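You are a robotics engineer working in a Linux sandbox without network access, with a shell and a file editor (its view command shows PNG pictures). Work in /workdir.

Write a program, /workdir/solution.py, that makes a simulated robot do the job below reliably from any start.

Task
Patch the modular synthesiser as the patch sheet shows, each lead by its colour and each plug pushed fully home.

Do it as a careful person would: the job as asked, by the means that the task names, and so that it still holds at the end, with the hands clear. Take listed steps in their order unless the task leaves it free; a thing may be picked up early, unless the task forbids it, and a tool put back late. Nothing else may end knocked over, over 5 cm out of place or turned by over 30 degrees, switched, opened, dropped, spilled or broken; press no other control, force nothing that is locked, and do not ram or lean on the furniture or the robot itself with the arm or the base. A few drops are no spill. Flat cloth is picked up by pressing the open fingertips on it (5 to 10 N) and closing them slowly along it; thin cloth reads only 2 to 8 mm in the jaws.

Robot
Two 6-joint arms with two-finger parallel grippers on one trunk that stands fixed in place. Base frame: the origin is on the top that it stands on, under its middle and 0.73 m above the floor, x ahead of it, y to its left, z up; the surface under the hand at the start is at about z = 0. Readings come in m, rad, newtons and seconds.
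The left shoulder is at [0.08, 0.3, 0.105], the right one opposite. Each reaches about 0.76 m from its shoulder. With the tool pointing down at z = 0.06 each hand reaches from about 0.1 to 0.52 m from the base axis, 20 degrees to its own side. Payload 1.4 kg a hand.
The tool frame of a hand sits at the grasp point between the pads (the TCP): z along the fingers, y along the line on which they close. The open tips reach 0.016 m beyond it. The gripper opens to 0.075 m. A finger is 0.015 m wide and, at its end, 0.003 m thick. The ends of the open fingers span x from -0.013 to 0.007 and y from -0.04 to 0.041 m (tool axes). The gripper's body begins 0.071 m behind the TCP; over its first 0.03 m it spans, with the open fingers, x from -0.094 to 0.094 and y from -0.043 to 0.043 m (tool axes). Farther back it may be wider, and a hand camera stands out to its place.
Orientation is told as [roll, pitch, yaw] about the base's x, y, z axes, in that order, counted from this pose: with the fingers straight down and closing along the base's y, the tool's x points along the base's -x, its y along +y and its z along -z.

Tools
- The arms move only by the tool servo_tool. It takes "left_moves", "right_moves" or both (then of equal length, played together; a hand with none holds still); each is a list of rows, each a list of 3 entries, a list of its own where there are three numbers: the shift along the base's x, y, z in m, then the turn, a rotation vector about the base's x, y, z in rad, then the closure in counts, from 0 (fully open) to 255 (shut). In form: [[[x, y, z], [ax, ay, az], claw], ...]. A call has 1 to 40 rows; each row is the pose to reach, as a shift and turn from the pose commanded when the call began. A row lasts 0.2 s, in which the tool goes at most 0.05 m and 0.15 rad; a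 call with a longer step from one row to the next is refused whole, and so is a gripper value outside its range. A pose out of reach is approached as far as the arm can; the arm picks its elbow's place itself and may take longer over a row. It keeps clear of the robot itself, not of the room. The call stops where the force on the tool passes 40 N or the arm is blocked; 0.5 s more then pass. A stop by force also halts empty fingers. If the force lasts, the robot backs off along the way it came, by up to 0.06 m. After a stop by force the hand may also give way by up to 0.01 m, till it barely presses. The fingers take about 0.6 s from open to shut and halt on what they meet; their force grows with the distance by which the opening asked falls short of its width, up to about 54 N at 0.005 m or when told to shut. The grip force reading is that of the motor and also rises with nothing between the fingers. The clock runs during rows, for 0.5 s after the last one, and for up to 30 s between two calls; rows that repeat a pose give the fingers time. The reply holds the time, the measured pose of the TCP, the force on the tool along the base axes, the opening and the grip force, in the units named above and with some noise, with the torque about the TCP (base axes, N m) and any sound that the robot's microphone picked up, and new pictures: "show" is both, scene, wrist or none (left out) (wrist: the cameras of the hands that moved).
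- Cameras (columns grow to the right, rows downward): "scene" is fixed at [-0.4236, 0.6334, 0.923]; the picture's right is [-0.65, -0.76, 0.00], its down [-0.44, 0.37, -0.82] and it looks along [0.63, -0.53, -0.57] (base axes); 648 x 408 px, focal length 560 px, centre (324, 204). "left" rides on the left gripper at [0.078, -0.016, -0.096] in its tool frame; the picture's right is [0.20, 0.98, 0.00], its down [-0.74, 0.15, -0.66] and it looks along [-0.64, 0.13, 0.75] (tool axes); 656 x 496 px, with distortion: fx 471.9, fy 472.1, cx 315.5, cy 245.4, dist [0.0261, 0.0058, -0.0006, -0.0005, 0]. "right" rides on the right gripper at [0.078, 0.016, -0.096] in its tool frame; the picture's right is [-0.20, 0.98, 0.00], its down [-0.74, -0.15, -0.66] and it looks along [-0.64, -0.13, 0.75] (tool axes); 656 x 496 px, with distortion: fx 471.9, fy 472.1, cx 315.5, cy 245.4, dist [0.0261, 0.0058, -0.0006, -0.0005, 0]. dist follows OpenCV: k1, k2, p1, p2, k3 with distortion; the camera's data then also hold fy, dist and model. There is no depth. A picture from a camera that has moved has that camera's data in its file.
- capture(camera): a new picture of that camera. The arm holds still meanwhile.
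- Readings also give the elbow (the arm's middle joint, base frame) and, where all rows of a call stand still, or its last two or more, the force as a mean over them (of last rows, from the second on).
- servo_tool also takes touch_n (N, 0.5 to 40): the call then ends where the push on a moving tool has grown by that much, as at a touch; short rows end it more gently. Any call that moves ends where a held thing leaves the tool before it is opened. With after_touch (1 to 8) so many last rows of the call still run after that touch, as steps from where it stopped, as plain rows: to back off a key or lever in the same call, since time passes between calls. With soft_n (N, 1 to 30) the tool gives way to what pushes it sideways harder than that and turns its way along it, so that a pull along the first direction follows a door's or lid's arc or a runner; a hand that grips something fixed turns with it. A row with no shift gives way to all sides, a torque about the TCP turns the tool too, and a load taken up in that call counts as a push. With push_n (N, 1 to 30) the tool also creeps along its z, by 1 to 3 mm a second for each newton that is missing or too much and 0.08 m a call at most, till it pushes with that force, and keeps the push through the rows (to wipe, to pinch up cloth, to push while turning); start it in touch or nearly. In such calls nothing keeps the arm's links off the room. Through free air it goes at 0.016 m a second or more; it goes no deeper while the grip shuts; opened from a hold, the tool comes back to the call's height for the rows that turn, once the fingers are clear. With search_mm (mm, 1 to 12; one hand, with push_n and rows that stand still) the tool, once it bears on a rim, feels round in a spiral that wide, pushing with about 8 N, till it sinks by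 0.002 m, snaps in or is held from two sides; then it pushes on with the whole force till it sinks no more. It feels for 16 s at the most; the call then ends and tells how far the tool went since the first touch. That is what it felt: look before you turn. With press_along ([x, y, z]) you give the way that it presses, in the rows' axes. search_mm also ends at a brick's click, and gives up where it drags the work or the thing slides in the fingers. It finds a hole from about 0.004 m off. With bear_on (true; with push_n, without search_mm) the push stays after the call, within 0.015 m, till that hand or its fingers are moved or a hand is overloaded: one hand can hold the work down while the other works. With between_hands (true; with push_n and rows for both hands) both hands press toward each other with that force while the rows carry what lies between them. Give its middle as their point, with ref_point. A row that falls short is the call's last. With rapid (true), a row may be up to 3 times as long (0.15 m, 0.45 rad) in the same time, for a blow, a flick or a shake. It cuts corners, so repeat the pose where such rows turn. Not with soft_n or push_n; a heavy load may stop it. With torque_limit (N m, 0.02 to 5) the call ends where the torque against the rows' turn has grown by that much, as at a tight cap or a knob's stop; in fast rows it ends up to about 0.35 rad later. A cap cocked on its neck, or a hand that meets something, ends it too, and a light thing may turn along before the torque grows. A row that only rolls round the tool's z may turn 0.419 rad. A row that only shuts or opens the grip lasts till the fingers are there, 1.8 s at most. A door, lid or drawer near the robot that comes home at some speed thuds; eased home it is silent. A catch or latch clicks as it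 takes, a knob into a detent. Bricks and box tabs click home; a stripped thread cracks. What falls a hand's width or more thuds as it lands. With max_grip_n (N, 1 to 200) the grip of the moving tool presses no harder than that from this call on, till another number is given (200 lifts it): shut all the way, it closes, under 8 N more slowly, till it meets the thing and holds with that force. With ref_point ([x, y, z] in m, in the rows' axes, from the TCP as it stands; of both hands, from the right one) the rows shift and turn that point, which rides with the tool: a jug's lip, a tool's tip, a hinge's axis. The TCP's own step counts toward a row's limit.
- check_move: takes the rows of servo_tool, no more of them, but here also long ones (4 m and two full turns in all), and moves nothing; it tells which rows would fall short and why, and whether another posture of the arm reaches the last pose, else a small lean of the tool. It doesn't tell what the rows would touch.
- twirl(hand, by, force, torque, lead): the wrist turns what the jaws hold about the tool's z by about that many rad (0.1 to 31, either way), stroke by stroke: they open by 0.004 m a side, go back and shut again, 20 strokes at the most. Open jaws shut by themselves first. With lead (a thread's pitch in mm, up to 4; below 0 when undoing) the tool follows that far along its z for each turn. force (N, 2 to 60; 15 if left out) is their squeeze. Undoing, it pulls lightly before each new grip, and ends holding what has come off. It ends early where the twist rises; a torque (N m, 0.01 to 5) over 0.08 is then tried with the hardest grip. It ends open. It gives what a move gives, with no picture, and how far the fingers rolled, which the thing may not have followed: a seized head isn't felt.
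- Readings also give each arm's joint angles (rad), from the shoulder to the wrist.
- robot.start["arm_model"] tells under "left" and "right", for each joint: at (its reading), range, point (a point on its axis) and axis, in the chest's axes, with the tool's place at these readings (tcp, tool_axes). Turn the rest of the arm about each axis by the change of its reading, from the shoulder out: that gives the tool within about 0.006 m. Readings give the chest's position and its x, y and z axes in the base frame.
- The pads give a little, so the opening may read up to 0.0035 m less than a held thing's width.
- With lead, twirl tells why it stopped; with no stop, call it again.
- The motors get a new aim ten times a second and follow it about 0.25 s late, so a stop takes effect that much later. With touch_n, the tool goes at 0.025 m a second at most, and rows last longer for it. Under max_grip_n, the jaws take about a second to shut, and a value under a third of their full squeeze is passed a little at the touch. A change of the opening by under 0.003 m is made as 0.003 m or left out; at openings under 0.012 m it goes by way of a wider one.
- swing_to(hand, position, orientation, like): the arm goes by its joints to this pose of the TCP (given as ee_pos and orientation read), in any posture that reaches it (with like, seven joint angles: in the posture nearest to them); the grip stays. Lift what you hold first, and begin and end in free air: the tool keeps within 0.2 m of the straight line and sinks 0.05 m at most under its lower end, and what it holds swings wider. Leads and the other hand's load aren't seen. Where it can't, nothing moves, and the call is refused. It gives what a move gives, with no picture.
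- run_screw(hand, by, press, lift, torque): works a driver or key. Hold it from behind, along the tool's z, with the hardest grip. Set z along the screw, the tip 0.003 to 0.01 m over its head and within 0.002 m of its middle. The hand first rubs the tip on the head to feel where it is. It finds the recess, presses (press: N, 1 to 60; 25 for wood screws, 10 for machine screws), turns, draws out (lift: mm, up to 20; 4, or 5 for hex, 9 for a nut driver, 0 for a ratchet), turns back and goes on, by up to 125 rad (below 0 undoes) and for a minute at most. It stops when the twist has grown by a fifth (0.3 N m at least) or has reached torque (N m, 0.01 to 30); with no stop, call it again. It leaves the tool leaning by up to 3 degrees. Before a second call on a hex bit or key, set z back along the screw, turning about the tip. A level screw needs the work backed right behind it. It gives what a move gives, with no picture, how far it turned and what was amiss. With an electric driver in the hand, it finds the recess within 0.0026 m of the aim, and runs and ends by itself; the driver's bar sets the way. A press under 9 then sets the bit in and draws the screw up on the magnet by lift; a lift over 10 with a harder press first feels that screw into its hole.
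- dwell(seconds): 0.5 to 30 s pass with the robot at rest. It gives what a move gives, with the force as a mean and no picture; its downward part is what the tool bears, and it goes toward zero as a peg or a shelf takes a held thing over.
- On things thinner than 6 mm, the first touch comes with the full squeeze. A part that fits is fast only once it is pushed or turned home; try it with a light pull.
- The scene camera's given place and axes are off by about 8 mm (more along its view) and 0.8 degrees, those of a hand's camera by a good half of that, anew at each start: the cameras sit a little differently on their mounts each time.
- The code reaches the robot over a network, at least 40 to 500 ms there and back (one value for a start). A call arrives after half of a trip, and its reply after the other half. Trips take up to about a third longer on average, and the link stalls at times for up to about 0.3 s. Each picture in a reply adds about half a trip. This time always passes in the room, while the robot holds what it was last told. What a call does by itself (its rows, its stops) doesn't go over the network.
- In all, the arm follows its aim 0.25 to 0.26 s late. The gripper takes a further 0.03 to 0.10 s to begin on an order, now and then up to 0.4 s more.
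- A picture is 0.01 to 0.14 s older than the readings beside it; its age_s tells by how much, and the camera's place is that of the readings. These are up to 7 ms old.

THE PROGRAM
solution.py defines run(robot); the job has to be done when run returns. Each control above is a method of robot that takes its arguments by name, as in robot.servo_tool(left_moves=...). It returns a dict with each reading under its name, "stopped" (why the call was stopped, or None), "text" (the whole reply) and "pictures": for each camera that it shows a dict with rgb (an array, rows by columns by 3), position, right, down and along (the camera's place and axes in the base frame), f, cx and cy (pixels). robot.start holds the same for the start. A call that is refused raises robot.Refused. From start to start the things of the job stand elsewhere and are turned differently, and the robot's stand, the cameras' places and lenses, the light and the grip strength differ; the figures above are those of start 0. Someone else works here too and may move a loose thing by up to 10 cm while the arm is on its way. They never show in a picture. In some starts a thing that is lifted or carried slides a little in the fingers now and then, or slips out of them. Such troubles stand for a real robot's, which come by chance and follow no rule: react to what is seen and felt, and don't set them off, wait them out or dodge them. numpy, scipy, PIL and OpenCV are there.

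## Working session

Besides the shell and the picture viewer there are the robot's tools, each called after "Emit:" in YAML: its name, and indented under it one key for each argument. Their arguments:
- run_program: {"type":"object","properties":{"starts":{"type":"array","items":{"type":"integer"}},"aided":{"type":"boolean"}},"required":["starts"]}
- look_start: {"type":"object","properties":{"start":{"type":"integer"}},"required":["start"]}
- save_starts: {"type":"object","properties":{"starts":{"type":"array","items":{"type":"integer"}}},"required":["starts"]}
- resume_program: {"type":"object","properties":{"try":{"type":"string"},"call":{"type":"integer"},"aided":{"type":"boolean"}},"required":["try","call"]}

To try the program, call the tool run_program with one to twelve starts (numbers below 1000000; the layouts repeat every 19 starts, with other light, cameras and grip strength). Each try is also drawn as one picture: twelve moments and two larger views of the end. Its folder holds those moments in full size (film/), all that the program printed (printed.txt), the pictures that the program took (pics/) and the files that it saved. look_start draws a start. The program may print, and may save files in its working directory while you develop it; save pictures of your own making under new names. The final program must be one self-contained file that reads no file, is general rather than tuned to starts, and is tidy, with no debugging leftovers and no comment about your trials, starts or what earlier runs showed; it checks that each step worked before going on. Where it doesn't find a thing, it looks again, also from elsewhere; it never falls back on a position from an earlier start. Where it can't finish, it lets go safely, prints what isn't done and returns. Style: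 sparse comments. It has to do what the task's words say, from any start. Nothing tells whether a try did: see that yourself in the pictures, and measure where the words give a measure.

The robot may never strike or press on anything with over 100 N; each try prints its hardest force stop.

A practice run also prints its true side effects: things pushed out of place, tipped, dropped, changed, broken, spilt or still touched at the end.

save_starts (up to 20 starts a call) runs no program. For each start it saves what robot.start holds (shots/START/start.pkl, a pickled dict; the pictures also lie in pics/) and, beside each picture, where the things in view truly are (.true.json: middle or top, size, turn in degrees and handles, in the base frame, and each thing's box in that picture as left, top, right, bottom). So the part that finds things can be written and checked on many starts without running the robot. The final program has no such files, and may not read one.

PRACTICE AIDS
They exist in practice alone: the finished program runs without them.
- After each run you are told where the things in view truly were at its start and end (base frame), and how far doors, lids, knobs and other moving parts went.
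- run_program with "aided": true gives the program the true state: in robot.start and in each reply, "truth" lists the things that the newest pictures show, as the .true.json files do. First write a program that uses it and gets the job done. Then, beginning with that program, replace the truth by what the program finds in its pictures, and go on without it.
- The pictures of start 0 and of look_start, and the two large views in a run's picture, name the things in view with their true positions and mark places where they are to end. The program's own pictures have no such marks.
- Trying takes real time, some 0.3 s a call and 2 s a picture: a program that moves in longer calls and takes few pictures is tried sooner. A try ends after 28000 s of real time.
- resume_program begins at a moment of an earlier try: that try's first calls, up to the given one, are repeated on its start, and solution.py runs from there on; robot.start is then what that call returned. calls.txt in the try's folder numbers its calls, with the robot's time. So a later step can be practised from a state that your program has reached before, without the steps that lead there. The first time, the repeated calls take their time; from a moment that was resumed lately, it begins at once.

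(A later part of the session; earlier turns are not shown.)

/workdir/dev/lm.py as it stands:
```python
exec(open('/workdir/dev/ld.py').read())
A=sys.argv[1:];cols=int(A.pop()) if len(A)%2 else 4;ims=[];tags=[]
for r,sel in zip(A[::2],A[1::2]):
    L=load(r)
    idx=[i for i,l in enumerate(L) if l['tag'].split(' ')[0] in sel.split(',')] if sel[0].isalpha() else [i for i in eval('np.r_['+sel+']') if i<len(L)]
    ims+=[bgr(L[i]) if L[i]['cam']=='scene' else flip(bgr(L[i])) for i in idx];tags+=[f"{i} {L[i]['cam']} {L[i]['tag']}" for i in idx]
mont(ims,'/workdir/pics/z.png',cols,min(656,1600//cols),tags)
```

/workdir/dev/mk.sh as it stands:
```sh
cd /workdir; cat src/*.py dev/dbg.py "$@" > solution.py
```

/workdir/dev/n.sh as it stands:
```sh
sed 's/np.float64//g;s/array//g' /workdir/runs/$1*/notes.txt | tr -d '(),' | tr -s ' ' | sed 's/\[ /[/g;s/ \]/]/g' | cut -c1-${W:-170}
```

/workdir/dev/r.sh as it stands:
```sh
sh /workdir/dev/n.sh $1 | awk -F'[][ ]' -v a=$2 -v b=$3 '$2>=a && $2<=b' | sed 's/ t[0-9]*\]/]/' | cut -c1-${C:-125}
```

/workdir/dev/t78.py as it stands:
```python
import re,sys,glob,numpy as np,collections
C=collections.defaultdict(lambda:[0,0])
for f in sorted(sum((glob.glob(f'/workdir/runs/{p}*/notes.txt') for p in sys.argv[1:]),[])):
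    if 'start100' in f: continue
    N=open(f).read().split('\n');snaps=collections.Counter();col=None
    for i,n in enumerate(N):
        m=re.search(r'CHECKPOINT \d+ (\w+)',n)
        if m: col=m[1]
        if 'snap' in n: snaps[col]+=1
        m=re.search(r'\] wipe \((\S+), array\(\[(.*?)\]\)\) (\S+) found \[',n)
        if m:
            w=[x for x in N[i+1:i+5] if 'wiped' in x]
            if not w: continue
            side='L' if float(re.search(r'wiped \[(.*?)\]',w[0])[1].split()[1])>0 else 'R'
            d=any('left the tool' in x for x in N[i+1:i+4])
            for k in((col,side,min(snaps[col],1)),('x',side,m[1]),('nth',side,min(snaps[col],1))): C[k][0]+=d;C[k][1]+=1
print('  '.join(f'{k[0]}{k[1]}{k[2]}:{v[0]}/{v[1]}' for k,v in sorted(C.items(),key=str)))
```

Emit:
run_program:
  starts: [100,106,107,108,109,110,111,132]

```text
start 100: the program ran to its end; ended at 1208 s after 647 calls; force stops 1, the hardest at 40 N; side effects: none; picture: runs/050_start100/film.png
truly, at the start (base frame, m): red patch lead middle [0.392, 0.388, 0.005]; red patch plug middle [0.421, 0.291, 0.006], turned -153.0 degrees; red patch plug middle [0.451, 0.303, 0.006], turned -156.0 degrees; yellow patch lead middle [0.55, -0.411, 0.003]; yellow patch plug middle [0.501, -0.321, 0.006], turned -164.0 degrees; yellow patch plug middle [0.541, -0.309, 0.006], turned -164.0 degrees; blue patch lead middle [0.431, -0.412, 0.003]; blue patch plug middle [0.406, -0.313, 0.006], turned -178.0 degrees; blue patch plug middle [0.448, -0.311, 0.006], turned -178.0 degrees; green patch lead middle [0.376, 0.329, 0.006]; green patch plug middle [0.33, 0.236, 0.006], turned 164.0 degrees; green patch plug middle [0.374, 0.227, 0.006], turned 169.0 degrees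; orange patch lead middle [0.353, -0.389, 0.003]; orange patch plug middle [0.332, -0.289, 0.006], turned 180.0 degrees; orange patch plug middle [0.374, -0.289, 0.006], turned -180.0 degrees; purple patch lead middle [0.508, 0.389, 0.003]
truly, at the end (base frame, m): red patch lead middle [0.288, 0.05, 0.078]; red patch plug middle [0.241, 0.101, 0.063], turned 147.0 degrees; red patch plug middle [0.248, -0.003, 0.063], turned 174.0 degrees; yellow patch lead middle [0.269, 0.002, 0.086]; yellow patch plug middle [0.207, 0.047, 0.063], turned 36.0 degrees; yellow patch plug middle [0.252, -0.055, 0.063], turned -131.0 degrees; blue patch lead middle [0.269, -0.042, 0.116]; blue patch plug middle [0.215, -0.057, 0.063], turned -88.0 degrees; blue patch plug middle [0.255, -0.106, 0.063], turned -106.0 degrees; green patch lead middle [0.237, -0.072, 0.097]; green patch plug middle [0.222, -0.161, 0.063], turned -88.0 degrees; green patch plug middle [0.211, -0.005, 0.063], turned 118.0 degrees; orange patch lead middle [0.236, -0.157, 0.082]; orange patch plug middle [0.182, -0.112, 0.063], turned -109.0 degrees; orange patch plug middle [0.259, -0.158, 0.063], turned -37.0 degrees; purple patch lead middle [0.192, -0.057, 0.12]
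truly, parts that move: cooler swing button slides from 0 (shut) to 1 (open) mm: -0 at the start, -0 to -0 on the way, -0 at the end; cooler cool button slides from 0 (shut) to 1 (open) mm: -0 at the start, -0 to -0 on the way, -0 at the end; cooler speed button slides from 0 (shut) to 1 (open) mm: -0 at the start, -0 to -0 on the way, -0 at the end; cooler power button slides from 0 (shut) to 1 (open) mm: -0 at the start, -0 to -0 on the way, -0 at the end; seventh cooler louvre turns from 0 (shut) to 35 (open) degrees: 0 at the start, 0 to 0 on the way, 0 at the end; sixth cooler louvre turns from 0 (shut) to 35 (open) degrees: 0 at the start, 0 to 0 on the way, 0 at the end
12 seated; 2 fails

start 106: the program ran to its end; ended at 1204 s after 718 calls; force stops 1, the hardest at 40 N; side effects: none; picture: runs/050_start106/film.png
truly, at the start (base frame, m): red patch lead middle [0.419, 0.455, 0.004]; red patch plug middle [0.402, 0.353, 0.007], turned -177.0 degrees; red patch plug middle [0.439, 0.356, 0.006], turned 180.0 degrees; yellow patch lead middle [0.485, -0.376, 0.003]; yellow patch plug middle [0.503, -0.275, 0.006], turned 158.0 degrees; yellow patch plug middle [0.542, -0.291, 0.006], turned 158.0 degrees; blue patch lead middle [0.413, -0.375, 0.003]; blue patch plug middle [0.415, -0.272, 0.006], turned 167.0 degrees; blue patch plug middle [0.456, -0.282, 0.006], turned 167.0 degrees; green patch lead middle [0.368, 0.392, 0.005]; green patch plug middle [0.322, 0.299, 0.006], turned 166.0 degrees; green patch plug middle [0.363, 0.291, 0.006], turned 164.0 degrees; orange patch lead middle [0.332, -0.356, 0.003]; orange patch plug middle [0.362, -0.258, 0.006], turned 175.0 degrees; purple patch lead middle [0.486,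 0.395, 0.003]; purple patch plug middle [0.489, 0.293, 0.006], turned -167.0 degrees
truly, at the end (base frame, m): red patch lead middle [0.309, 0.119, 0.079]; red patch plug middle [0.259, 0.058, 0.063], turned 64.0 degrees; red patch plug middle [0.26, 0.162, 0.063], turned 106.0 degrees; yellow patch lead middle [0.29, 0.064, 0.098]; yellow patch plug middle [0.222, 0.11, 0.063], turned -140.0 degrees; yellow patch plug middle [0.259, 0.006, 0.063], turned -70.0 degrees; blue patch lead middle [0.253, 0.029, 0.113]; blue patch plug middle [0.222, 0.006, 0.063], turned -46.0 degrees; blue patch plug middle [0.258, -0.046, 0.063], turned -107.0 degrees; green patch lead middle [0.195, -0.025, 0.088]; green patch plug middle [0.221, -0.098, 0.063], turned -134.0 degrees; green patch plug middle [0.222, 0.058, 0.063], turned 165.0 degrees; orange patch lead middle [0.213, -0.104, 0.1]; orange patch plug middle [0.184, -0.046, 0.063], turned -100.0 degrees; orange patch plug middle [0.258, -0.098, 0.063], turned -53.0 degrees; purple patch lead middle [0.238, 0.027, 0.115]
12 seated; 2 fails

start 107: the program ran to its end; ended at 1652 s after 943 calls; force stops 0; side effects: none; picture: runs/050_start107/film.png
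truly, at the start (base frame, m): red patch lead middle [0.56, 0.393, 0.003]; red patch plug middle [0.524, 0.297, 0.006], turned 172.0 degrees; red patch plug middle [0.566, 0.291, 0.006], turned 172.0 degrees; yellow patch lead middle [0.62, -0.351, 0.003]; yellow patch plug middle [0.594, -0.252, 0.006], turned -177.0 degrees; yellow patch plug middle [0.636, -0.25, 0.006], turned -177.0 degrees; blue patch lead middle [0.544, -0.332, 0.003]; blue patch plug middle [0.516, -0.233, 0.006], turned -176.0 degrees; blue patch plug middle [0.558, -0.23, 0.006], turned -176.0 degrees; green patch lead middle [0.442, 0.404, 0.003]; green patch plug middle [0.419, 0.304, 0.006], turned 179.0 degrees; green patch plug middle [0.461, 0.304, 0.006], turned 179.0 degrees; orange patch lead middle [0.475, -0.361, 0.003]; orange patch plug middle [0.441, -0.265, 0.006], turned -172.0 degrees; orange patch plug middle [0.482, -0.259, 0.006], turned -172.0 degrees; purple patch lead middle [0.627, 0.445, 0.003]
truly, at the end (base frame, m): red patch lead middle [0.367, 0.059, 0.114]; red patch plug middle [0.33, 0.035, 0.063], turned 97.0 degrees; red patch plug middle [0.336, 0.138, 0.063], turned 123.0 degrees; yellow patch lead middle [0.289, 0.005, 0.081]; yellow patch plug middle [0.328, -0.017, 0.063], turned -160.0 degrees; yellow patch plug middle [0.296, 0.089, 0.063], turned -94.0 degrees; blue patch lead middle [0.285, -0.055, 0.089]; blue patch plug middle [0.325, -0.069, 0.063], turned -144.0 degrees; blue patch plug middle [0.291, -0.015, 0.063], turned -158.0 degrees; green patch lead middle [0.287, -0.018, 0.087]; green patch plug middle [0.293, 0.037, 0.063], turned -75.0 degrees; green patch plug middle [0.285, -0.119, 0.063], turned 6.0 degrees; orange patch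 lead middle [0.309, -0.068, 0.151]; orange patch plug middle [0.322, -0.121, 0.063], turned -9.0 degrees; orange patch plug middle [0.251, -0.065, 0.063], turned -110.0 degrees; purple patch lead middle [0.295, -0.007, 0.101]
truly, parts that move: seventh cooler louvre turns from 0 (shut) to 35 (open) degrees: 0 at the start, 0 to 0 on the way, 0 at the end; sixth cooler louvre turns from 0 (shut) to 35 (open) degrees: 0 at the start, 0 to 0 on the way, 0 at the end
12 seated; 2 fails

start 108: the program ran to its end; ended at 1291 s after 723 calls; force stops 1, the hardest at 40 N; side effects: none; picture: runs/050_start108/film.png
truly, at the start (base frame, m): red patch lead middle [0.481, 0.282, 0.003]; red patch plug middle [0.467, 0.181, 0.006], turned -176.0 degrees; red patch plug middle [0.509, 0.184, 0.006], turned -176.0 degrees; yellow patch lead middle [0.581, -0.475, 0.003]; yellow patch plug middle [0.554, -0.376, 0.006], turned -177.0 degrees; yellow patch plug middle [0.596, -0.374, 0.006], turned -177.0 degrees; blue patch lead middle [0.495, -0.448, 0.003]; blue patch plug middle [0.464, -0.35, 0.006], turned -174.0 degrees; blue patch plug middle [0.506, -0.346, 0.006], turned -174.0 degrees; green patch lead middle [0.403, 0.314, 0.003]; green patch plug middle [0.381, 0.214, 0.006], turned 179.0 degrees; green patch plug middle [0.423, 0.214, 0.006], turned 179.0 degrees; orange patch lead middle [0.383, -0.444, 0.003]; orange patch plug middle [0.371, -0.342, 0.006], turned 175.0 degrees; orange patch plug middle [0.413, -0.346, 0.006], turned 175.0 degrees; purple patch lead middle [0.595, 0.336, 0.003]
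truly, at the end (base frame, m): red patch lead middle [0.315, -0.027, 0.106]; red patch plug middle [0.267, -0.069, 0.063], turned 73.0 degrees; red patch plug middle [0.269, 0.035, 0.063], turned 131.0 degrees; yellow patch lead middle [0.245, -0.084, 0.108]; yellow patch plug middle [0.266, -0.121, 0.063], turned 55.0 degrees; yellow patch plug middle [0.231, -0.016, 0.063], turned -64.0 degrees; blue patch lead middle [0.282, -0.109, 0.113]; blue patch plug middle [0.228, -0.12, 0.063], turned -88.0 degrees; blue patch plug middle [0.264, -0.173, 0.063], turned -104.0 degrees; green patch lead middle [0.261, -0.141, 0.084]; green patch plug middle [0.23, -0.068, 0.063], turned -5.0 degrees; green patch plug middle [0.226, -0.224, 0.063], turned 103.0 degrees; orange patch lead middle [0.236, -0.237, 0.079]; orange patch plug middle [0.19, -0.171, 0.063], turned -129.0 degrees; orange patch plug middle [0.263, -0.225, 0.063], turned 145.0 degrees; purple patch lead middle [0.245, -0.097, 0.113]
truly, parts that move: cooler swing button slides from 0 (shut) to 1 (open) mm: -0 at the start, -0 to -0 on the way, -0 at the end; seventh cooler louvre turns from 0 (shut) to 35 (open) degrees: 0 at the start, 0 to 0 on the way, 0 at the end
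12 seated; 2 fails

start 109: the program ran to its end; ended at 1260 s after 701 calls; force stops 1, the hardest at 40 N; side effects: none; picture: runs/050_start109/film.png
truly, at the start (base frame, m): red patch lead middle [0.485, 0.275, 0.003]; red patch plug middle [0.47, 0.173, 0.006], turned -176.0 degrees; red patch plug middle [0.512, 0.176, 0.006], turned -176.0 degrees; yellow patch lead middle [0.599, -0.508, 0.003]; yellow patch plug middle [0.548, -0.42, 0.006], turned -161.0 degrees; yellow patch plug middle [0.588, -0.406, 0.006], turned -161.0 degrees; blue patch lead middle [0.528, -0.444, 0.003]; blue patch plug middle [0.479, -0.356, 0.006], turned -157.0 degrees; blue patch plug middle [0.518, -0.34, 0.006], turned -157.0 degrees; green patch lead middle [0.405, 0.284, 0.003]; green patch plug middle [0.374, 0.187, 0.006], turned 174.0 degrees; green patch plug middle [0.416, 0.182, 0.006], turned 174.0 degrees; orange patch lead middle [0.419, -0.438, 0.003]; orange patch plug middle [0.373, -0.347, 0.006], turned -166.0 degrees; orange patch plug middle [0.414, -0.336, 0.006], turned -166.0 degrees; purple patch lead middle [0.604, 0.276, 0.003]
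truly, at the end (base frame, m): red patch lead middle [0.317, 0.014, 0.118]; red patch plug middle [0.271, -0.038, 0.063], turned 67.0 degrees; red patch plug middle [0.27, 0.065, 0.063], turned 101.0 degrees; yellow patch lead middle [0.225, -0.072, 0.08]; yellow patch plug middle [0.233, 0.013, 0.063], turned -102.0 degrees; yellow patch plug middle [0.272, -0.09, 0.063], turned -164.0 degrees; blue patch lead middle [0.294, -0.085, 0.115]; blue patch plug middle [0.235, -0.091, 0.063], turned -91.0 degrees; blue patch plug middle [0.273, -0.142, 0.063], turned -130.0 degrees; green patch lead middle [0.266, -0.111, 0.089]; green patch plug middle [0.234, -0.039, 0.063], turned -93.0 degrees; green patch plug middle [0.237, -0.195, 0.063], turned 95.0 degrees; orange patch lead middle [0.251, -0.193, 0.08]; orange patch plug middle [0.199, -0.144, 0.063], turned -133.0 degrees; orange patch plug middle [0.274, -0.194, 0.063], turned -46.0 degrees; purple patch lead middle [0.251, -0.066, 0.117]
12 seated; 5 fails

start 110: the program ran to its end; ended at 1481 s after 894 calls; force stops 0; side effects: none; picture: runs/050_start110/film.png
truly, at the start (base frame, m): red patch lead middle [0.455, 0.444, 0.004]; red patch plug middle [0.452, 0.347, 0.006], turned -12.0 degrees; red patch plug middle [0.472, 0.348, 0.008], turned 19.0 degrees; yellow patch lead middle [0.532, -0.352, 0.003]; yellow patch plug middle [0.495, -0.256, 0.006], turned -170.0 degrees; yellow patch plug middle [0.536, -0.249, 0.006], turned -170.0 degrees; blue patch lead middle [0.422, -0.342, 0.003]; blue patch plug middle [0.407, -0.241, 0.006], turned 177.0 degrees; blue patch plug middle [0.448, -0.243, 0.006], turned 177.0 degrees; green patch lead middle [0.355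, 0.423, 0.003]; green patch plug middle [0.328, 0.325, 0.006], turned 176.0 degrees; green patch plug middle [0.368, 0.321, 0.006], turned 179.0 degrees; orange patch lead middle [0.331, -0.382, 0.003]; orange patch plug middle [0.32, -0.28, 0.006], turned 173.0 degrees; orange patch plug middle [0.361, -0.285, 0.006], turned 175.0 degrees; purple patch lead middle [0.539, 0.398, 0.003]
truly, at the end (base frame, m): red patch lead middle [0.303, 0.098, 0.081]; red patch plug middle [0.247, 0.042, 0.063], turned -100.0 degrees; red patch plug middle [0.258, 0.145, 0.063], turned -59.0 degrees; yellow patch lead middle [0.2, 0.014, 0.09]; yellow patch plug middle [0.241, -0.01, 0.063], turned -148.0 degrees; yellow patch plug middle [0.216, 0.097, 0.063], turned -96.0 degrees; blue patch lead middle [0.267, -0.029, 0.089]; blue patch plug middle [0.205, -0.006, 0.063], turned -145.0 degrees; green patch lead middle [0.24, -0.013, 0.088]; green patch plug middle [0.194, -0.109, 0.063], turned 75.0 degrees; green patch plug middle [0.21, 0.045, 0.063], turned -164.0 degrees; orange patch lead middle [0.236, -0.05, 0.104]; orange patch plug middle [0.162, -0.054, 0.063], turned -140.0 degrees; purple patch lead middle [0.227, 0.016, 0.108]; purple patch plug middle [0.179, 0.101, 0.063], turned 120.0 degrees; purple patch plug middle [0.199, -0.058, 0.063], turned 140.0 degrees
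12 seated; 6 fails

start 111: the program ran to its end; ended at 1737 s after 976 calls; force stops 0; side effects: none; picture: runs/050_start111/film.png
truly, at the start (base frame, m): red patch lead middle [0.459, 0.305, 0.004]; red patch plug middle [0.461, 0.2, 0.006], turned -163.0 degrees; red patch plug middle [0.507, 0.215, 0.006], turned -168.0 degrees; yellow patch lead middle [0.583, -0.49, 0.003]; yellow patch plug middle [0.559, -0.391, 0.006], turned -178.0 degrees; yellow patch plug middle [0.601, -0.39, 0.006], turned -178.0 degrees; blue patch lead middle [0.477, -0.467, 0.003]; blue patch plug middle [0.471, -0.364, 0.006], turned 172.0 degrees; blue patch plug middle [0.512, -0.37, 0.006], turned 172.0 degrees; green patch lead middle [0.444, 0.33, 0.005]; green patch plug middle [0.371, 0.261, 0.006], turned 147.0 degrees; green patch plug middle [0.412, 0.228, 0.006], turned 149.0 degrees; orange patch lead middle [0.411, -0.444, 0.003]; orange patch plug middle [0.389, -0.344, 0.006], turned -180.0 degrees; orange patch plug middle [0.431, -0.343, 0.006], turned -180.0 degrees; purple patch lead middle [0.555, 0.305, 0.003]
truly, at the end (base frame, m): red patch lead middle [0.41, -0.008, 0.103]; red patch plug middle [0.353, -0.038, 0.063], turned 74.0 degrees; red patch plug middle [0.379, 0.063, 0.063], turned 80.0 degrees; yellow patch lead middle [0.315, -0.062, 0.088]; yellow patch plug middle [0.34, -0.088, 0.063], turned -134.0 degrees; yellow patch plug middle [0.33, 0.021, 0.063], turned 127.0 degrees; blue patch lead middle [0.36, -0.081, 0.096]; blue patch plug middle [0.304, -0.079, 0.063], turned -86.0 degrees; blue patch plug middle [0.328, -0.139, 0.063], turned -116.0 degrees; green patch lead middle [0.331, -0.109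, 0.087]; green patch plug middle [0.317, -0.029, 0.063], turned -86.0 degrees; green patch plug middle [0.279, -0.18, 0.063], turned 80.0 degrees; orange patch lead middle [0.291, -0.184, 0.079]; orange patch plug middle [0.256, -0.121, 0.063], turned -133.0 degrees; orange patch plug middle [0.315, -0.189, 0.063], turned -68.0 degrees; purple patch lead middle [0.326, -0.069, 0.105]
truly, parts that move: seventh cooler louvre turns from 0 (shut) to 35 (open) degrees: 0 at the start, 0 to 0 on the way, 0 at the end
12 seated; 13 fails

start 132: the program ran to its end; ended at 2224 s after 1260 calls; force stops 1, the hardest at 40 N; side effects: none; picture: runs/050_start132/film.png
truly, at the start (base frame, m): red patch lead middle [0.512, 0.414, 0.003]; red patch plug middle [0.51, 0.311, 0.006], turned -169.0 degrees; red patch plug middle [0.551, 0.319, 0.006], turned -169.0 degrees; yellow patch lead middle [0.657, -0.363, 0.003]; yellow patch plug middle [0.61, -0.278, 0.006], turned -154.0 degrees; yellow patch plug middle [0.648, -0.259, 0.006], turned -154.0 degrees; blue patch lead middle [0.515, -0.385, 0.003]; blue patch plug middle [0.517, -0.282, 0.006], turned 167.0 degrees; blue patch plug middle [0.558, -0.292, 0.006], turned 167.0 degrees; green patch lead middle [0.453, 0.395, 0.003]; green patch plug middle [0.429, 0.296, 0.006], turned 178.0 degrees; orange patch lead middle [0.453, -0.345, 0.003]; orange patch plug middle [0.429, -0.245, 0.006], turned -178.0 degrees; orange patch plug middle [0.471, -0.244, 0.006], turned -178.0 degrees; purple patch lead middle [0.58, 0.408, 0.003]; purple patch plug middle [0.643, 0.328, 0.006], turned -154.0 degrees
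truly, at the end (base frame, m): red patch lead middle [0.368, 0.081, 0.091]; red patch plug middle [0.324, 0.05, 0.063], turned 77.0 degrees; red patch plug middle [0.332, 0.153, 0.063], turned 120.0 degrees; yellow patch lead middle [0.339, 0.053, 0.09]; yellow patch plug middle [0.32, -0.002, 0.063], turned -64.0 degrees; yellow patch plug middle [0.291, 0.105, 0.063], turned -176.0 degrees; blue patch lead middle [0.332, 0.005, 0.083]; blue patch plug middle [0.283, 0.001, 0.063], turned -89.0 degrees; green patch lead middle [0.292, 0.009, 0.094]; green patch plug middle [0.287, 0.053, 0.063], turned -69.0 degrees; green patch plug middle [0.275, -0.102, 0.063], turned -167.0 degrees; orange patch lead middle [0.289, -0.104, 0.078]; orange patch plug middle [0.242, -0.048, 0.063], turned -110.0 degrees; purple patch lead middle [0.264, -0.003, 0.089]; purple patch plug middle [0.279, -0.051, 0.063], turned 70.0 degrees; purple patch plug middle [0.254, 0.108, 0.063], turned 123.0 degrees
truly, parts that move: cooler swing button slides from 0 (shut) to 1 (open) mm: -0 at the start, -0 to -0 on the way, -0 at the end
12 seated; 17 fails
```

```bash
cd /workdir && python3 dev/t78.py 050; python3 dev/t79.py 050 | head -40; F=1 python3 dev/s.py 050 | grep "FAIL\|==" | cut -c1-230
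```

```text
== 050_start100 12 seated; 2 fails
244 green p78 f H60/0 l l? g21.8 R2 FAIL
320 green p98 f f H84/5 l l l l l? staged g10.1 (11,22,85°) too laid R3 FAIL
== 050_start106 12 seated; 2 fails
90 red p34 f H76/2 H76/2 l? staged deeper g0.0 R1 FAIL
206 yellow p63 f H76/2 H46/0 H76/2 l l l l l? g10.1 (9,22,67°) too laid R1 FAIL
== 050_start107 12 seated; 2 fails
254 green p76 f H60/0 l g10.5 (1,16,66°) W gap gap gap gap (-5,23,30°) I14az-29..... @1.0 v-3 v-9 P31 (-3,20,30°) I14az-9..... stir... @0.4 v-4 P31 (-2,19,30°) I14az-49.... stir.. @1.3 v-4 P31 (-4,21,30°) laid R1 FAIL
567 blue p183 f f H60/1 l l l l l? g0.0 R0 FAIL
== 050_start108 12 seated; 2 fails
307 green p95 f4 H68/2 H60/3 l l l l l? g10.9 (3,21,86°) W <left the tool> RS gap gap gap gap (-15,2,38° s18) R0 FAIL
348 green p109 f6 H60/0 l l l l l? shallow g10.2 (2,18,81° s28) W <left the tool> RS gap gap gap gap (-11,-0,26° s16) R0 FAIL
== 050_start109 12 seated; 5 fails
150 yellow p50 f H68/2 R2 FAIL
196 yellow p64 f H60/0 l l l retreat R1 FAIL
214 yellow p70 f H60/0 l l l l l? shallow g0.0 R1 FAIL
339 green p103 f f H60/2 l l l l l? shallow g0.0 R2 FAIL
498 purple p151 f H60/1 H60/2 l staged g10.4 (6,24,59°) too laid R2 FAIL
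== 050_start110 12 seated; 6 fails
47 red p22 f H84/2 l g0.0 R2 FAIL
201 yellow p62 f H32/1 l shallow g9.3 (-8,20,46°) <left the tool> RS TRAVEL W gap gap gap gap (-15,1,37° s16) R1 FAIL
372 green p105 f f f H60/0 l g10.6 (2,16,61°) W gap gap gap gap (-2,20,34°) I6az-10... stir.. stir... @0.3 v-4 P31 pull pull pull (-2,19,32°) I6az20.... stir.. stir.... @1.1 v-3 v-7 P27 <oor> RS P31 (-2,19,33°) I6az40..... stir.. 
499 green p150 f H60/0 l shallow g9.9 (-3,22,65°) W gap gap <left the tool> RS gap gap (-14,1,35° s18) R1 FAIL
525 green p157 f H60/1 l staged shallow g10.1 (-2,20,58°) W gap gap gap gap <left the tool> RS (20,38,39° s23) R0 FAIL
631 blue p186 f H68/1 l g22.0 R0 FAIL
== 050_start111 12 seated; 13 fails
91 red p35 f H60/1 l l l l l? g10.2 (10,20,61°) too laid R2 FAIL
221 yellow p71 f H84/3 H84/5 l l l l l? staged deeper g0.0 R1 FAIL
251 yellow p79 f H84/2 l g10.5 (2,18,83°) W gap <left the tool> RS gap gap gap <left the tool> RS (-17,2,44° s22) R1 FAIL
553 purple p170 f H76/1 H76/2 l staged g10.9 (6,16,71°) W gap gap gap gap (3,0,114°) W-nofind R49 W gap gap gap gap (-14,13,55°) laid R1 FAIL
598 purple p182 f f f H-75/21 l? staged deeper g0.0 R11 FAIL
620 purple p188 f H-60/14 R0 FAIL
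626 purple p191 f H-75/32 R0 FAIL
676 purple p201 f H76/2 l staged g10.9 (5,14,69°) W gap gap <left the tool> RS gap gap (-15,1,40° s18) R0 FAIL
701 purple p208 f H60/0 l l l l l? g10.5 (7,23,56°) too laid R0 FAIL
819 purple p244 f H46/0 H76/2 l l l l retreat R1 FAIL
842 purple p252 f H60/0 l l retreat R1 FAIL
857 purple p257 f H60/0 l l l l l? g10.5 (10,25,58°) too laid R1 FAIL
885 purple p265 f f H60/1 l l l l l? g10.5 (7,24,58°) too laid R0 FAIL
== 050_start132 12 seated; 17 fails
95 red p37 f f H76/2 l l l l l? g10.6 (13,15,73°) too laid R1 FAIL
161 yellow p57 f H76/6 l staged deeper g0.0 R1 FAIL
180 yellow p61 f H68/4 l staged shallow g0.0 R0 FAIL
265 yellow p83 f11 R1 FAIL
290 yellow p95 f11 R1 FAIL
314 yellow p107 f11 R0 FAIL
383 yellow p126 f11 R2 FAIL
822 yellow p264 f5 H32-none R2 FAIL
836 yellow p271 f f H46-none R1 FAIL
844 yellow p275 unplug g10.8 missed <pop> (8,-2,56°) W gap gap gap gap (2,7,11°) I3az30............. lostFalse (3,5,10°) I3az50............. lostFalse (3,5,10°) I3az10............. lostFalse (4,5,10°) laid R1 FAIL
991 yellow p325 f H60/0 l l l l? staged g0.0 R0 FAIL
1013 yellow p331 f H60/1 l l l? staged deeper g0.0 R0 FAIL
1035 yellow p336 f H68/2 l <force on 40 N> RS shallow g0.0 R0 FAIL i i i i
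1060 yellow p344 H76/1 l? g2.2 laid R1 FAIL
1114 yellow p357 f H84/2 H84/3 l staged g0.0 R1 FAIL
1130 yellow p362 f H60/3 l? staged g0.0 R1 FAIL
1143 yellow p365 f H76/3 l l? staged deeper g0.0 R0 FAILTraceback (most recent call last):
  File "/workdir/dev/t79.py", line 21, in <module>
    A=R[(R[:,0]==side)&(R[:,2]==ob)]
         ~^^^^^
IndexError: too many indices for array: array is 1-dimensional, but 2 were indexed
```

```bash
cd /workdir && sed -i "s/N=open(f).read().split('\\\\n')/N=[x for x in open(f).read().split('\\\\n') if '   gap' not in x]/" dev/t78.py dev/t79.py && python3 dev/t78.py 050; python3 dev/t79.py 050 | head -40; C=200 sh dev/r.sh 050_start132 78 97 | grep -v "off \|press"
```

```text
blueR0:0/7  blueR1:0/7  greenR0:0/8  greenR1:4/12  nthL0:0/22  nthL1:2/27  nthR0:0/22  nthR1:4/26  orangeR0:0/7  orangeR1:0/7  purpleL0:0/7  purpleL1:1/10  redL0:0/7  redL1:0/7  xL-0.045:0/1  xL0.0:1/28  xL0.045:1/20  xR0.0:2/18  xR0.045:2/30  yellowL0:0/8  yellowL1:1/10
1 5 29 1 ok dx,y,z,lean,F [-2.  10.4 -4.7  6.3  3. ] [1.3 0.9 1.3 0.9 1.2] slant-aim 3.4 7.7 drop [ 0.9 11.9 -6.3  8.5]
1 12 9 0 ok dx,y,z,lean,F [-2.8 11.5 -5.5  3.7  3.7] [1.7 0.4 0.7 0.9 1.6] slant-aim -0.5 3.8 drop 
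1 20 15 1 ok dx,y,z,lean,F [-3.5 13.1 -6.3  2.2  5.1] [2.5 4.  1.3 5.4 5.5] slant-aim 7.5 21.8 drop [ 1.7  9.7 -4.7 -1.1]
-1 5 37 2 ok dx,y,z,lean,F [-1.4 10.3 -4.3  6.3  3. ] [1.1 0.4 1.1 0.7 1.1] slant-aim 3.5 4.0 drop [ 0.3 13.6 -2.  12.9]
-1 12 13 2 ok dx,y,z,lean,F [-4.  11.2 -6.1  4.1  4.3] [1.7 0.6 1.3 0.9 1.6] slant-aim 4.0 4.8 drop [-1.1 10.1 -3.5  2.5]
6 1 slant-lean 47.3 0.0 lean 8.1 F 5.6
8 14 slant-lean 23.4 3.6 lean 6.6 F 2.9
10 50 slant-lean 22.9 4.7 lean 6.2 F 3.0
12 1 slant-lean 3.3 0.0 lean 7.4 F 1.4
[[-1.   0.   5.  26.  -0.5 15.9 -3.1 21.5]
 [-1.   0.   5.  26.   1.1 11.3 -0.8  4.4]
 [-1.   0.  12.  26.  -0.2  8.8 -3.7  1.8]
 [-1.   0.  12.  26.  -2.  11.4 -3.4  3.3]
 [ 1.   0.  20.  26.   1.7  9.7 -4.7 -1.1]
 [ 1.   0.   5.  26.   0.9 11.9 -6.3  8.5]]
[80 c256] landed [-0.7 -1.1 -2.2] [0. -0.5 3.7]
[82 c262] said ['heard: snap']
[82 c265] OK real 871.6 cpu 105
[82 c265] CHECKPOINT 265 yellow
[83 c267] find yellow [280.7 274.2 0.] True [] []
[84 c269] find yellow [344.3 330.3 0.] True [] []
[85 c271] find yellow [494. 321. 0.] True [] []
[86 c273] find yellow [211.4 288.5 0.] True [] []
[87 c275] find yellow [301.9 132.6 0.] True [] [[349.5 98. 29.6]]
[88 c277] find yellow [349.5 98. 29.6] True [] [[346.1 25.8 5.8]
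[89 c279] find yellow [320. 40. 5.8] True [] [[433.6 125.2 5.8]
[90 c281] find yellow [433.6 125.2 5.8] True [] [[441. -16.4 5.7]
[91 c284] find yellow [441. -16.4 5.7] True [] []
[92 c286] find yellow [159. 91.4 0.] True [] [[337.3 101.2 64.3]]
[93 c288] find yellow [289.4 -67. 0.] True [] []
[94 c290] refind [1.1 -0.7 -2.4]
[94 c290] FAIL real 971.7 cpu 145.6
[94 c290] CHECKPOINT 290 yellow
[95 c292] find yellow [441. -16.4 5.7] True [] [[288.7 -195.5 13.7]]
[96 c294] find yellow [345. 329.7 0.] True [] []
[97 c296] find yellow [494.8 320.6 0.] True [] []
```

```bash
cd /workdir && python3 dev/lm.py 050_start132 82,83,84,88,89,90 3
```

```text
(no output)
```

View /workdir/pics/z.png

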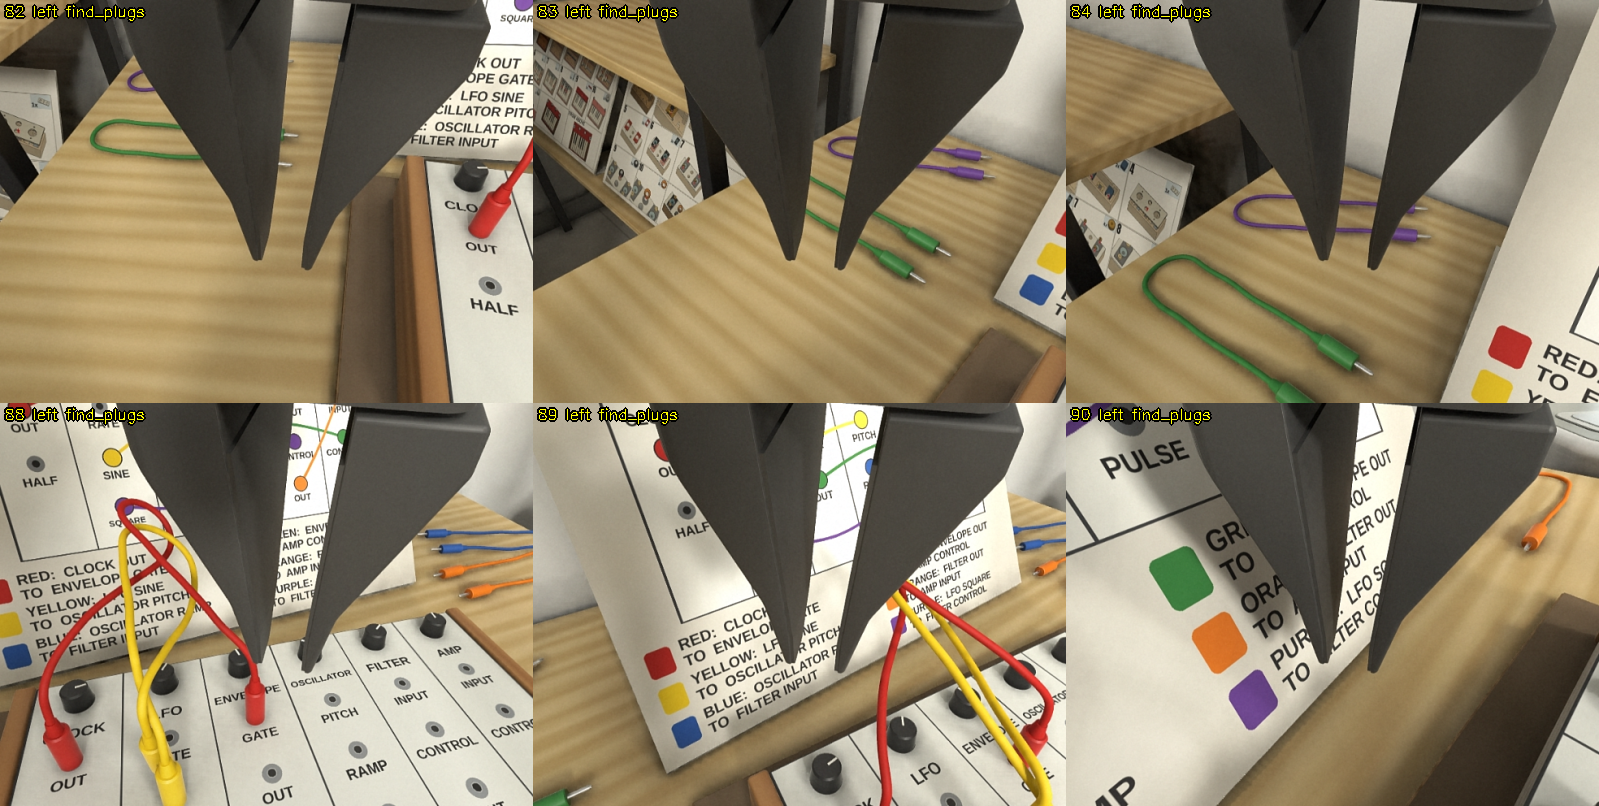

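Emit:
save_starts:
  starts: [300,301,302,303,304,305,306,307,308,309,310,311,312,313,314,315,316,317,318,319]

```text
shots/300: start.pkl, pics/000_scene.true.json, pics/000_right.true.json, pics/000_left.true.json
shots/301: start.pkl, pics/000_scene.true.json, pics/000_right.true.json, pics/000_left.true.json
shots/302: start.pkl, pics/000_scene.true.json, pics/000_right.true.json, pics/000_left.true.json
shots/303: start.pkl, pics/000_scene.true.json, pics/000_right.true.json, pics/000_left.true.json
shots/304: start.pkl, pics/000_scene.true.json, pics/000_right.true.json, pics/000_left.true.json
shots/305: start.pkl, pics/000_scene.true.json, pics/000_right.true.json, pics/000_left.true.json
shots/306: start.pkl, pics/000_scene.true.json, pics/000_right.true.json, pics/000_left.true.json
shots/307: start.pkl, pics/000_scene.true.json, pics/000_right.true.json, pics/000_left.true.json
shots/308: start.pkl, pics/000_scene.true.json, pics/000_right.true.json, pics/000_left.true.json
shots/309: start.pkl, pics/000_scene.true.json, pics/000_right.true.json, pics/000_left.true.json
shots/310: start.pkl, pics/000_scene.true.json, pics/000_right.true.json, pics/000_left.true.json
shots/311: start.pkl, pics/000_scene.true.json, pics/000_right.true.json, pics/000_left.true.json
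shots/312: start.pkl, pics/000_scene.true.json, pics/000_right.true.json, pics/000_left.true.json
shots/313: start.pkl, pics/000_scene.true.json, pics/000_right.true.json, pics/000_left.true.json
shots/314: start.pkl, pics/000_scene.true.json, pics/000_right.true.json, pics/000_left.true.json
shots/315: start.pkl, pics/000_scene.true.json, pics/000_right.true.json, pics/000_left.true.json
shots/316: start.pkl, pics/000_scene.true.json, pics/000_right.true.json, pics/000_left.true.json
shots/317: start.pkl, pics/000_scene.true.json, pics/000_right.true.json, pics/000_left.true.json
shots/318: start.pkl, pics/000_scene.true.json, pics/000_right.true.json, pics/000_left.true.json
shots/319: start.pkl, pics/000_scene.true.json, pics/000_right.true.json, pics/000_left.true.json
```

```bash
cd /workdir && ls shots | tr '\n' ' ' && ls shots/300 shots/300/pics
```

```text
0 1 10 11 12 13 14 15 16 17 18 2 3 300 301 302 303 304 305 306 307 308 309 310 311 312 313 314 315 316 317 318 319 4 5 6 7 8 9 shots/300:
pics
start.pkl

shots/300/pics:
000_left.json
000_left.png
000_left.true.json
000_right.json
000_right.png
000_right.true.json
000_scene.json
000_scene.png
000_scene.true.json
```

Emit:
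save_starts:
  starts: [320,321,322,323,324,325,326,327,328,329,330,331,332,333,334,335,336,337,338,339]

```text
shots/320: start.pkl, pics/000_scene.true.json, pics/000_right.true.json, pics/000_left.true.json
shots/321: start.pkl, pics/000_scene.true.json, pics/000_right.true.json, pics/000_left.true.json
shots/322: start.pkl, pics/000_scene.true.json, pics/000_right.true.json, pics/000_left.true.json
shots/323: start.pkl, pics/000_scene.true.json, pics/000_right.true.json, pics/000_left.true.json
shots/324: start.pkl, pics/000_scene.true.json, pics/000_right.true.json, pics/000_left.true.json
shots/325: start.pkl, pics/000_scene.true.json, pics/000_right.true.json, pics/000_left.true.json
shots/326: start.pkl, pics/000_scene.true.json, pics/000_right.true.json, pics/000_left.true.json
shots/327: start.pkl, pics/000_scene.true.json, pics/000_right.true.json, pics/000_left.true.json
shots/328: start.pkl, pics/000_scene.true.json, pics/000_right.true.json, pics/000_left.true.json
shots/329: start.pkl, pics/000_scene.true.json, pics/000_right.true.json, pics/000_left.true.json
shots/330: start.pkl, pics/000_scene.true.json, pics/000_right.true.json, pics/000_left.true.json
shots/331: start.pkl, pics/000_scene.true.json, pics/000_right.true.json, pics/000_left.true.json
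shots/332: start.pkl, pics/000_scene.true.json, pics/000_right.true.json, pics/000_left.true.json
shots/333: start.pkl, pics/000_scene.true.json, pics/000_right.true.json, pics/000_left.true.json
shots/334: start.pkl, pics/000_scene.true.json, pics/000_right.true.json, pics/000_left.true.json
shots/335: start.pkl, pics/000_scene.true.json, pics/000_right.true.json, pics/000_left.true.json
shots/336: start.pkl, pics/000_scene.true.json, pics/000_right.true.json, pics/000_left.true.json
shots/337: start.pkl, pics/000_scene.true.json, pics/000_right.true.json, pics/000_left.true.json
shots/338: start.pkl, pics/000_scene.true.json, pics/000_right.true.json, pics/000_left.true.json
shots/339: start.pkl, pics/000_scene.true.json, pics/000_right.true.json, pics/000_left.true.json
```

Emit:
save_starts:
  starts: [340,341,342,343,344,345,346,347,348,349,350,351,352,353,354,355,356,357,358,359]

```text
shots/340: start.pkl, pics/000_scene.true.json, pics/000_right.true.json, pics/000_left.true.json
shots/341: start.pkl, pics/000_scene.true.json, pics/000_right.true.json, pics/000_left.true.json
shots/342: start.pkl, pics/000_scene.true.json, pics/000_right.true.json, pics/000_left.true.json
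shots/343: start.pkl, pics/000_scene.true.json, pics/000_right.true.json, pics/000_left.true.json
shots/344: start.pkl, pics/000_scene.true.json, pics/000_right.true.json, pics/000_left.true.json
shots/345: start.pkl, pics/000_scene.true.json, pics/000_right.true.json, pics/000_left.true.json
shots/346: start.pkl, pics/000_scene.true.json, pics/000_right.true.json, pics/000_left.true.json
shots/347: start.pkl, pics/000_scene.true.json, pics/000_right.true.json, pics/000_left.true.json
shots/348: start.pkl, pics/000_scene.true.json, pics/000_right.true.json, pics/000_left.true.json
shots/349: start.pkl, pics/000_scene.true.json, pics/000_right.true.json, pics/000_left.true.json
shots/350: start.pkl, pics/000_scene.true.json, pics/000_right.true.json, pics/000_left.true.json
shots/351: start.pkl, pics/000_scene.true.json, pics/000_right.true.json, pics/000_left.true.json
shots/352: start.pkl, pics/000_scene.true.json, pics/000_right.true.json, pics/000_left.true.json
shots/353: start.pkl, pics/000_scene.true.json, pics/000_right.true.json, pics/000_left.true.json
shots/354: start.pkl, pics/000_scene.true.json, pics/000_right.true.json, pics/000_left.true.json
shots/355: start.pkl, pics/000_scene.true.json, pics/000_right.true.json, pics/000_left.true.json
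shots/356: start.pkl, pics/000_scene.true.json, pics/000_right.true.json, pics/000_left.true.json
shots/357: start.pkl, pics/000_scene.true.json, pics/000_right.true.json, pics/000_left.true.json
shots/358: start.pkl, pics/000_scene.true.json, pics/000_right.true.json, pics/000_left.true.json
shots/359: start.pkl, pics/000_scene.true.json, pics/000_right.true.json, pics/000_left.true.json
```

Emit:
save_starts:
  starts: [360,361,362,363,364,365,366,367,368,369,370,371,372,373,374,375,376,377,378,379]

```text
shots/360: start.pkl, pics/000_scene.true.json, pics/000_right.true.json, pics/000_left.true.json
shots/361: start.pkl, pics/000_scene.true.json, pics/000_right.true.json, pics/000_left.true.json
shots/362: start.pkl, pics/000_scene.true.json, pics/000_right.true.json, pics/000_left.true.json
shots/363: start.pkl, pics/000_scene.true.json, pics/000_right.true.json, pics/000_left.true.json
shots/364: start.pkl, pics/000_scene.true.json, pics/000_right.true.json, pics/000_left.true.json
shots/365: start.pkl, pics/000_scene.true.json, pics/000_right.true.json, pics/000_left.true.json
shots/366: start.pkl, pics/000_scene.true.json, pics/000_right.true.json, pics/000_left.true.json
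shots/367: start.pkl, pics/000_scene.true.json, pics/000_right.true.json, pics/000_left.true.json
shots/368: start.pkl, pics/000_scene.true.json, pics/000_right.true.json, pics/000_left.true.json
shots/369: start.pkl, pics/000_scene.true.json, pics/000_right.true.json, pics/000_left.true.json
shots/370: start.pkl, pics/000_scene.true.json, pics/000_right.true.json, pics/000_left.true.json
shots/371: start.pkl, pics/000_scene.true.json, pics/000_right.true.json, pics/000_left.true.json
shots/372: start.pkl, pics/000_scene.true.json, pics/000_right.true.json, pics/000_left.true.json
shots/373: start.pkl, pics/000_scene.true.json, pics/000_right.true.json, pics/000_left.true.json
shots/374: start.pkl, pics/000_scene.true.json, pics/000_right.true.json, pics/000_left.true.json
shots/375: start.pkl, pics/000_scene.true.json, pics/000_right.true.json, pics/000_left.true.json
shots/376: start.pkl, pics/000_scene.true.json, pics/000_right.true.json, pics/000_left.true.json
shots/377: start.pkl, pics/000_scene.true.json, pics/000_right.true.json, pics/000_left.true.json
shots/378: start.pkl, pics/000_scene.true.json, pics/000_right.true.json, pics/000_left.true.json
shots/379: start.pkl, pics/000_scene.true.json, pics/000_right.true.json, pics/000_left.true.json
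```

```bash
cd /workdir && ls runs/050_start100/pics | head -8 && cat > dev/t81.py <<'E'
import glob,cv2,numpy as np,re
def stats(f):
    im=cv2.imread(f)[...,::-1].astype(np.float32)
    h=cv2.cvtColor(im/255,cv2.COLOR_RGB2HSV)
    wood=(h[...,0]>22)&(h[...,0]<55)&(h[...,1]>0.2)&(h[...,1]<0.75)&(h[...,2]>0.25);wood[:300]=0
    w=np.median(im[wood],0);hw=np.median(h[wood],0)
    g=im.mean(2);noise=np.median(abs(g-cv2.blur(g,(3,3)))[wood])
    gr=lambda a:np.percentile(np.hypot(*np.gradient(a)),99.7)
    sharp=gr(g)/gr(cv2.GaussianBlur(g,(0,0),2))
    return [w.max(),hw[0],hw[1]*100,noise,sharp]
names=['bright','hue','sat','noise','sharp']
S={}
for f in glob.glob('/workdir/shots/*/pics/000_[lr]*.png'):
    S[f.split('/')[3]+f.split('_')[-1][0]]=stats(f)
K=list(S);A=np.array([S[k] for k in K])
old=np.array([int(k[:-1])<19 for k in K])
for j,n in enumerate(names):
    o=np.argsort(A[:,j]);print(n,'old',A[old,j].min().round(1),A[old,j].max().round(1),'|',' '.join(f'{K[i]}:{A[i,j]:.1f}' for i in o[:5]),'...',' '.join(f'{K[i]}:{A[i,j]:.1f}' for i in o[-5:]))
E
python3 dev/t81.py
```

```text
000_left.json
000_left.png
000_right.json
000_right.png
000_scene.json
000_scene.png
002_left.json
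002_left.png
bright old 98.0 160.0 | 319l:76.0 325r:81.0 315l:89.0 366r:95.0 353l:96.0 ... 8l:160.0 333l:160.0 329r:161.0 365l:163.0 331l:175.0
hue old 32.1 43.0 | 366l:31.0 326l:31.0 367l:31.5 315r:31.9 8l:32.1 ... 355r:44.0 374r:44.2 348r:46.3 343r:46.9 355l:48.5
sat old 34.1 45.8 | 361r:22.5 366l:23.0 319l:23.4 325r:25.0 353l:25.0 ... 326r:45.8 316r:46.5 361l:46.5 377l:46.6 305r:47.7
noise old 0.5 1.4 | 375r:0.4 302l:0.4 332l:0.4 318r:0.5 345r:0.5 ... 6l:1.4 331r:1.4 317l:1.4 12l:1.4 17r:1.4
sharp old 1.9 4.2 | 345r:1.7 337l:1.7 366l:1.8 363l:1.8 344l:1.8 ... 345l:3.8 374r:3.9 335l:3.9 330l:3.9 12l:4.2
```

```bash
cd /workdir && python3 - <<'E'
import cv2,numpy as np
K='319l 325r 315l 366l 361r 355l 343r 331l 345r 353l 348r 326l'.split()
T=[]
for k in K:
    im=cv2.resize(cv2.imread(f"shots/{k[:-1]}/pics/000_{'left' if k[-1]=='l' else 'right'}.png"),(400,302),interpolation=cv2.INTER_AREA)
    cv2.putText(im,k,(5,20),0,0.7,(0,255,255),2);T.append(im)
cv2.imwrite('pics/z.png',np.vstack([np.hstack(T[i:i+4]) for i in(0,4,8)]))
E
```

```text
(no output)
```

View /workdir/pics/z.png

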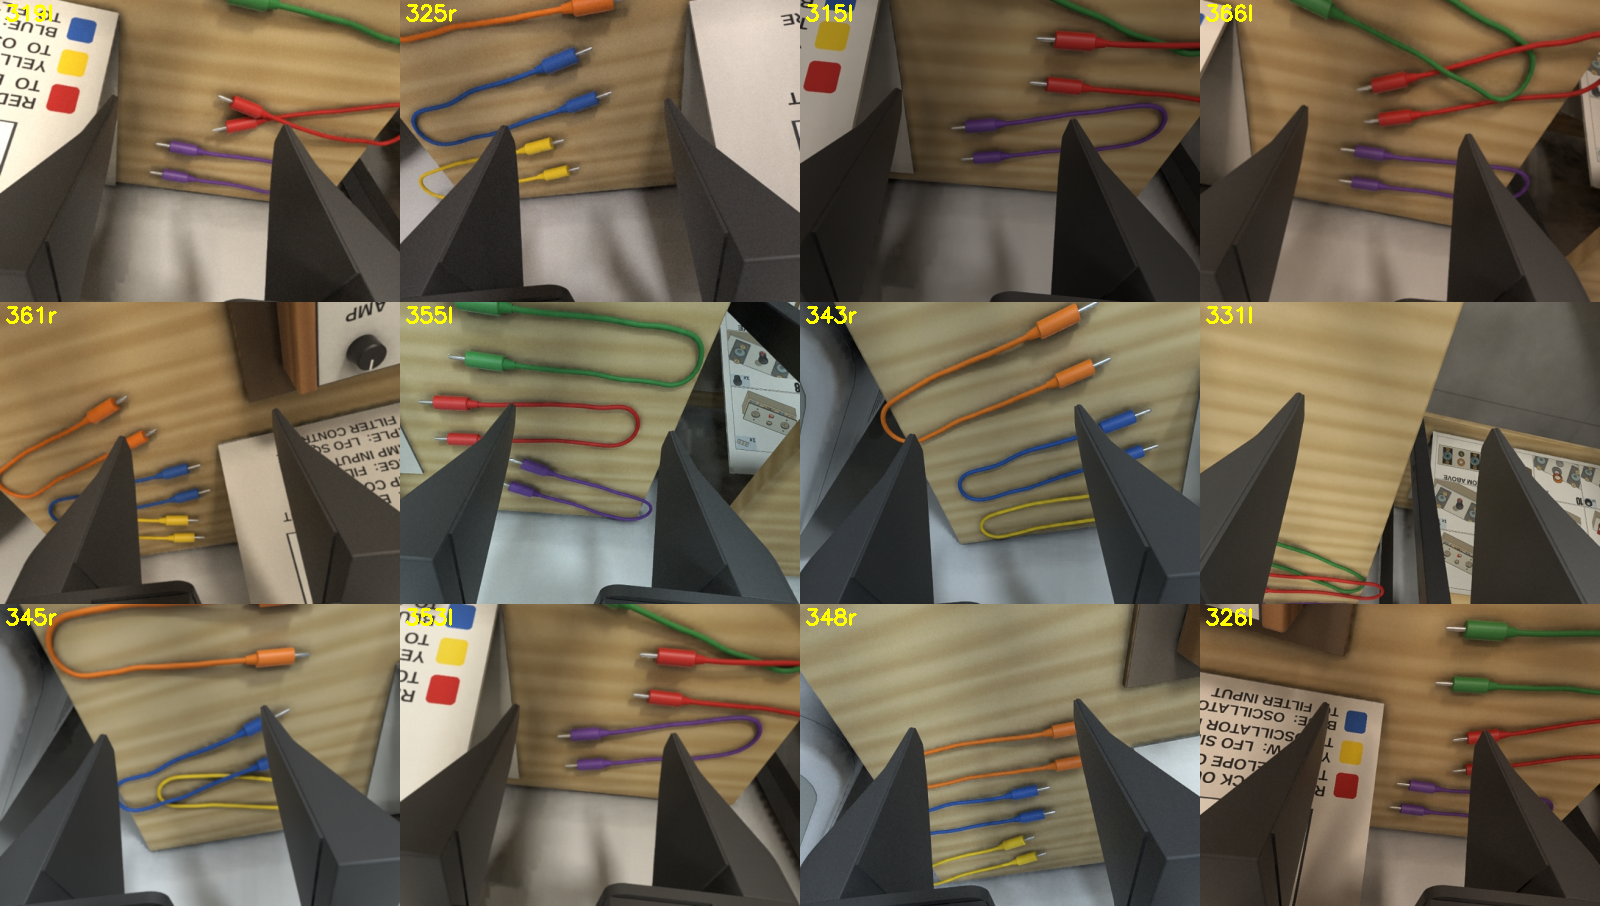

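```bash
cd /workdir && sh dev/mk.sh && cp -r src /tmp/src_050
```

```text
(no output)
```

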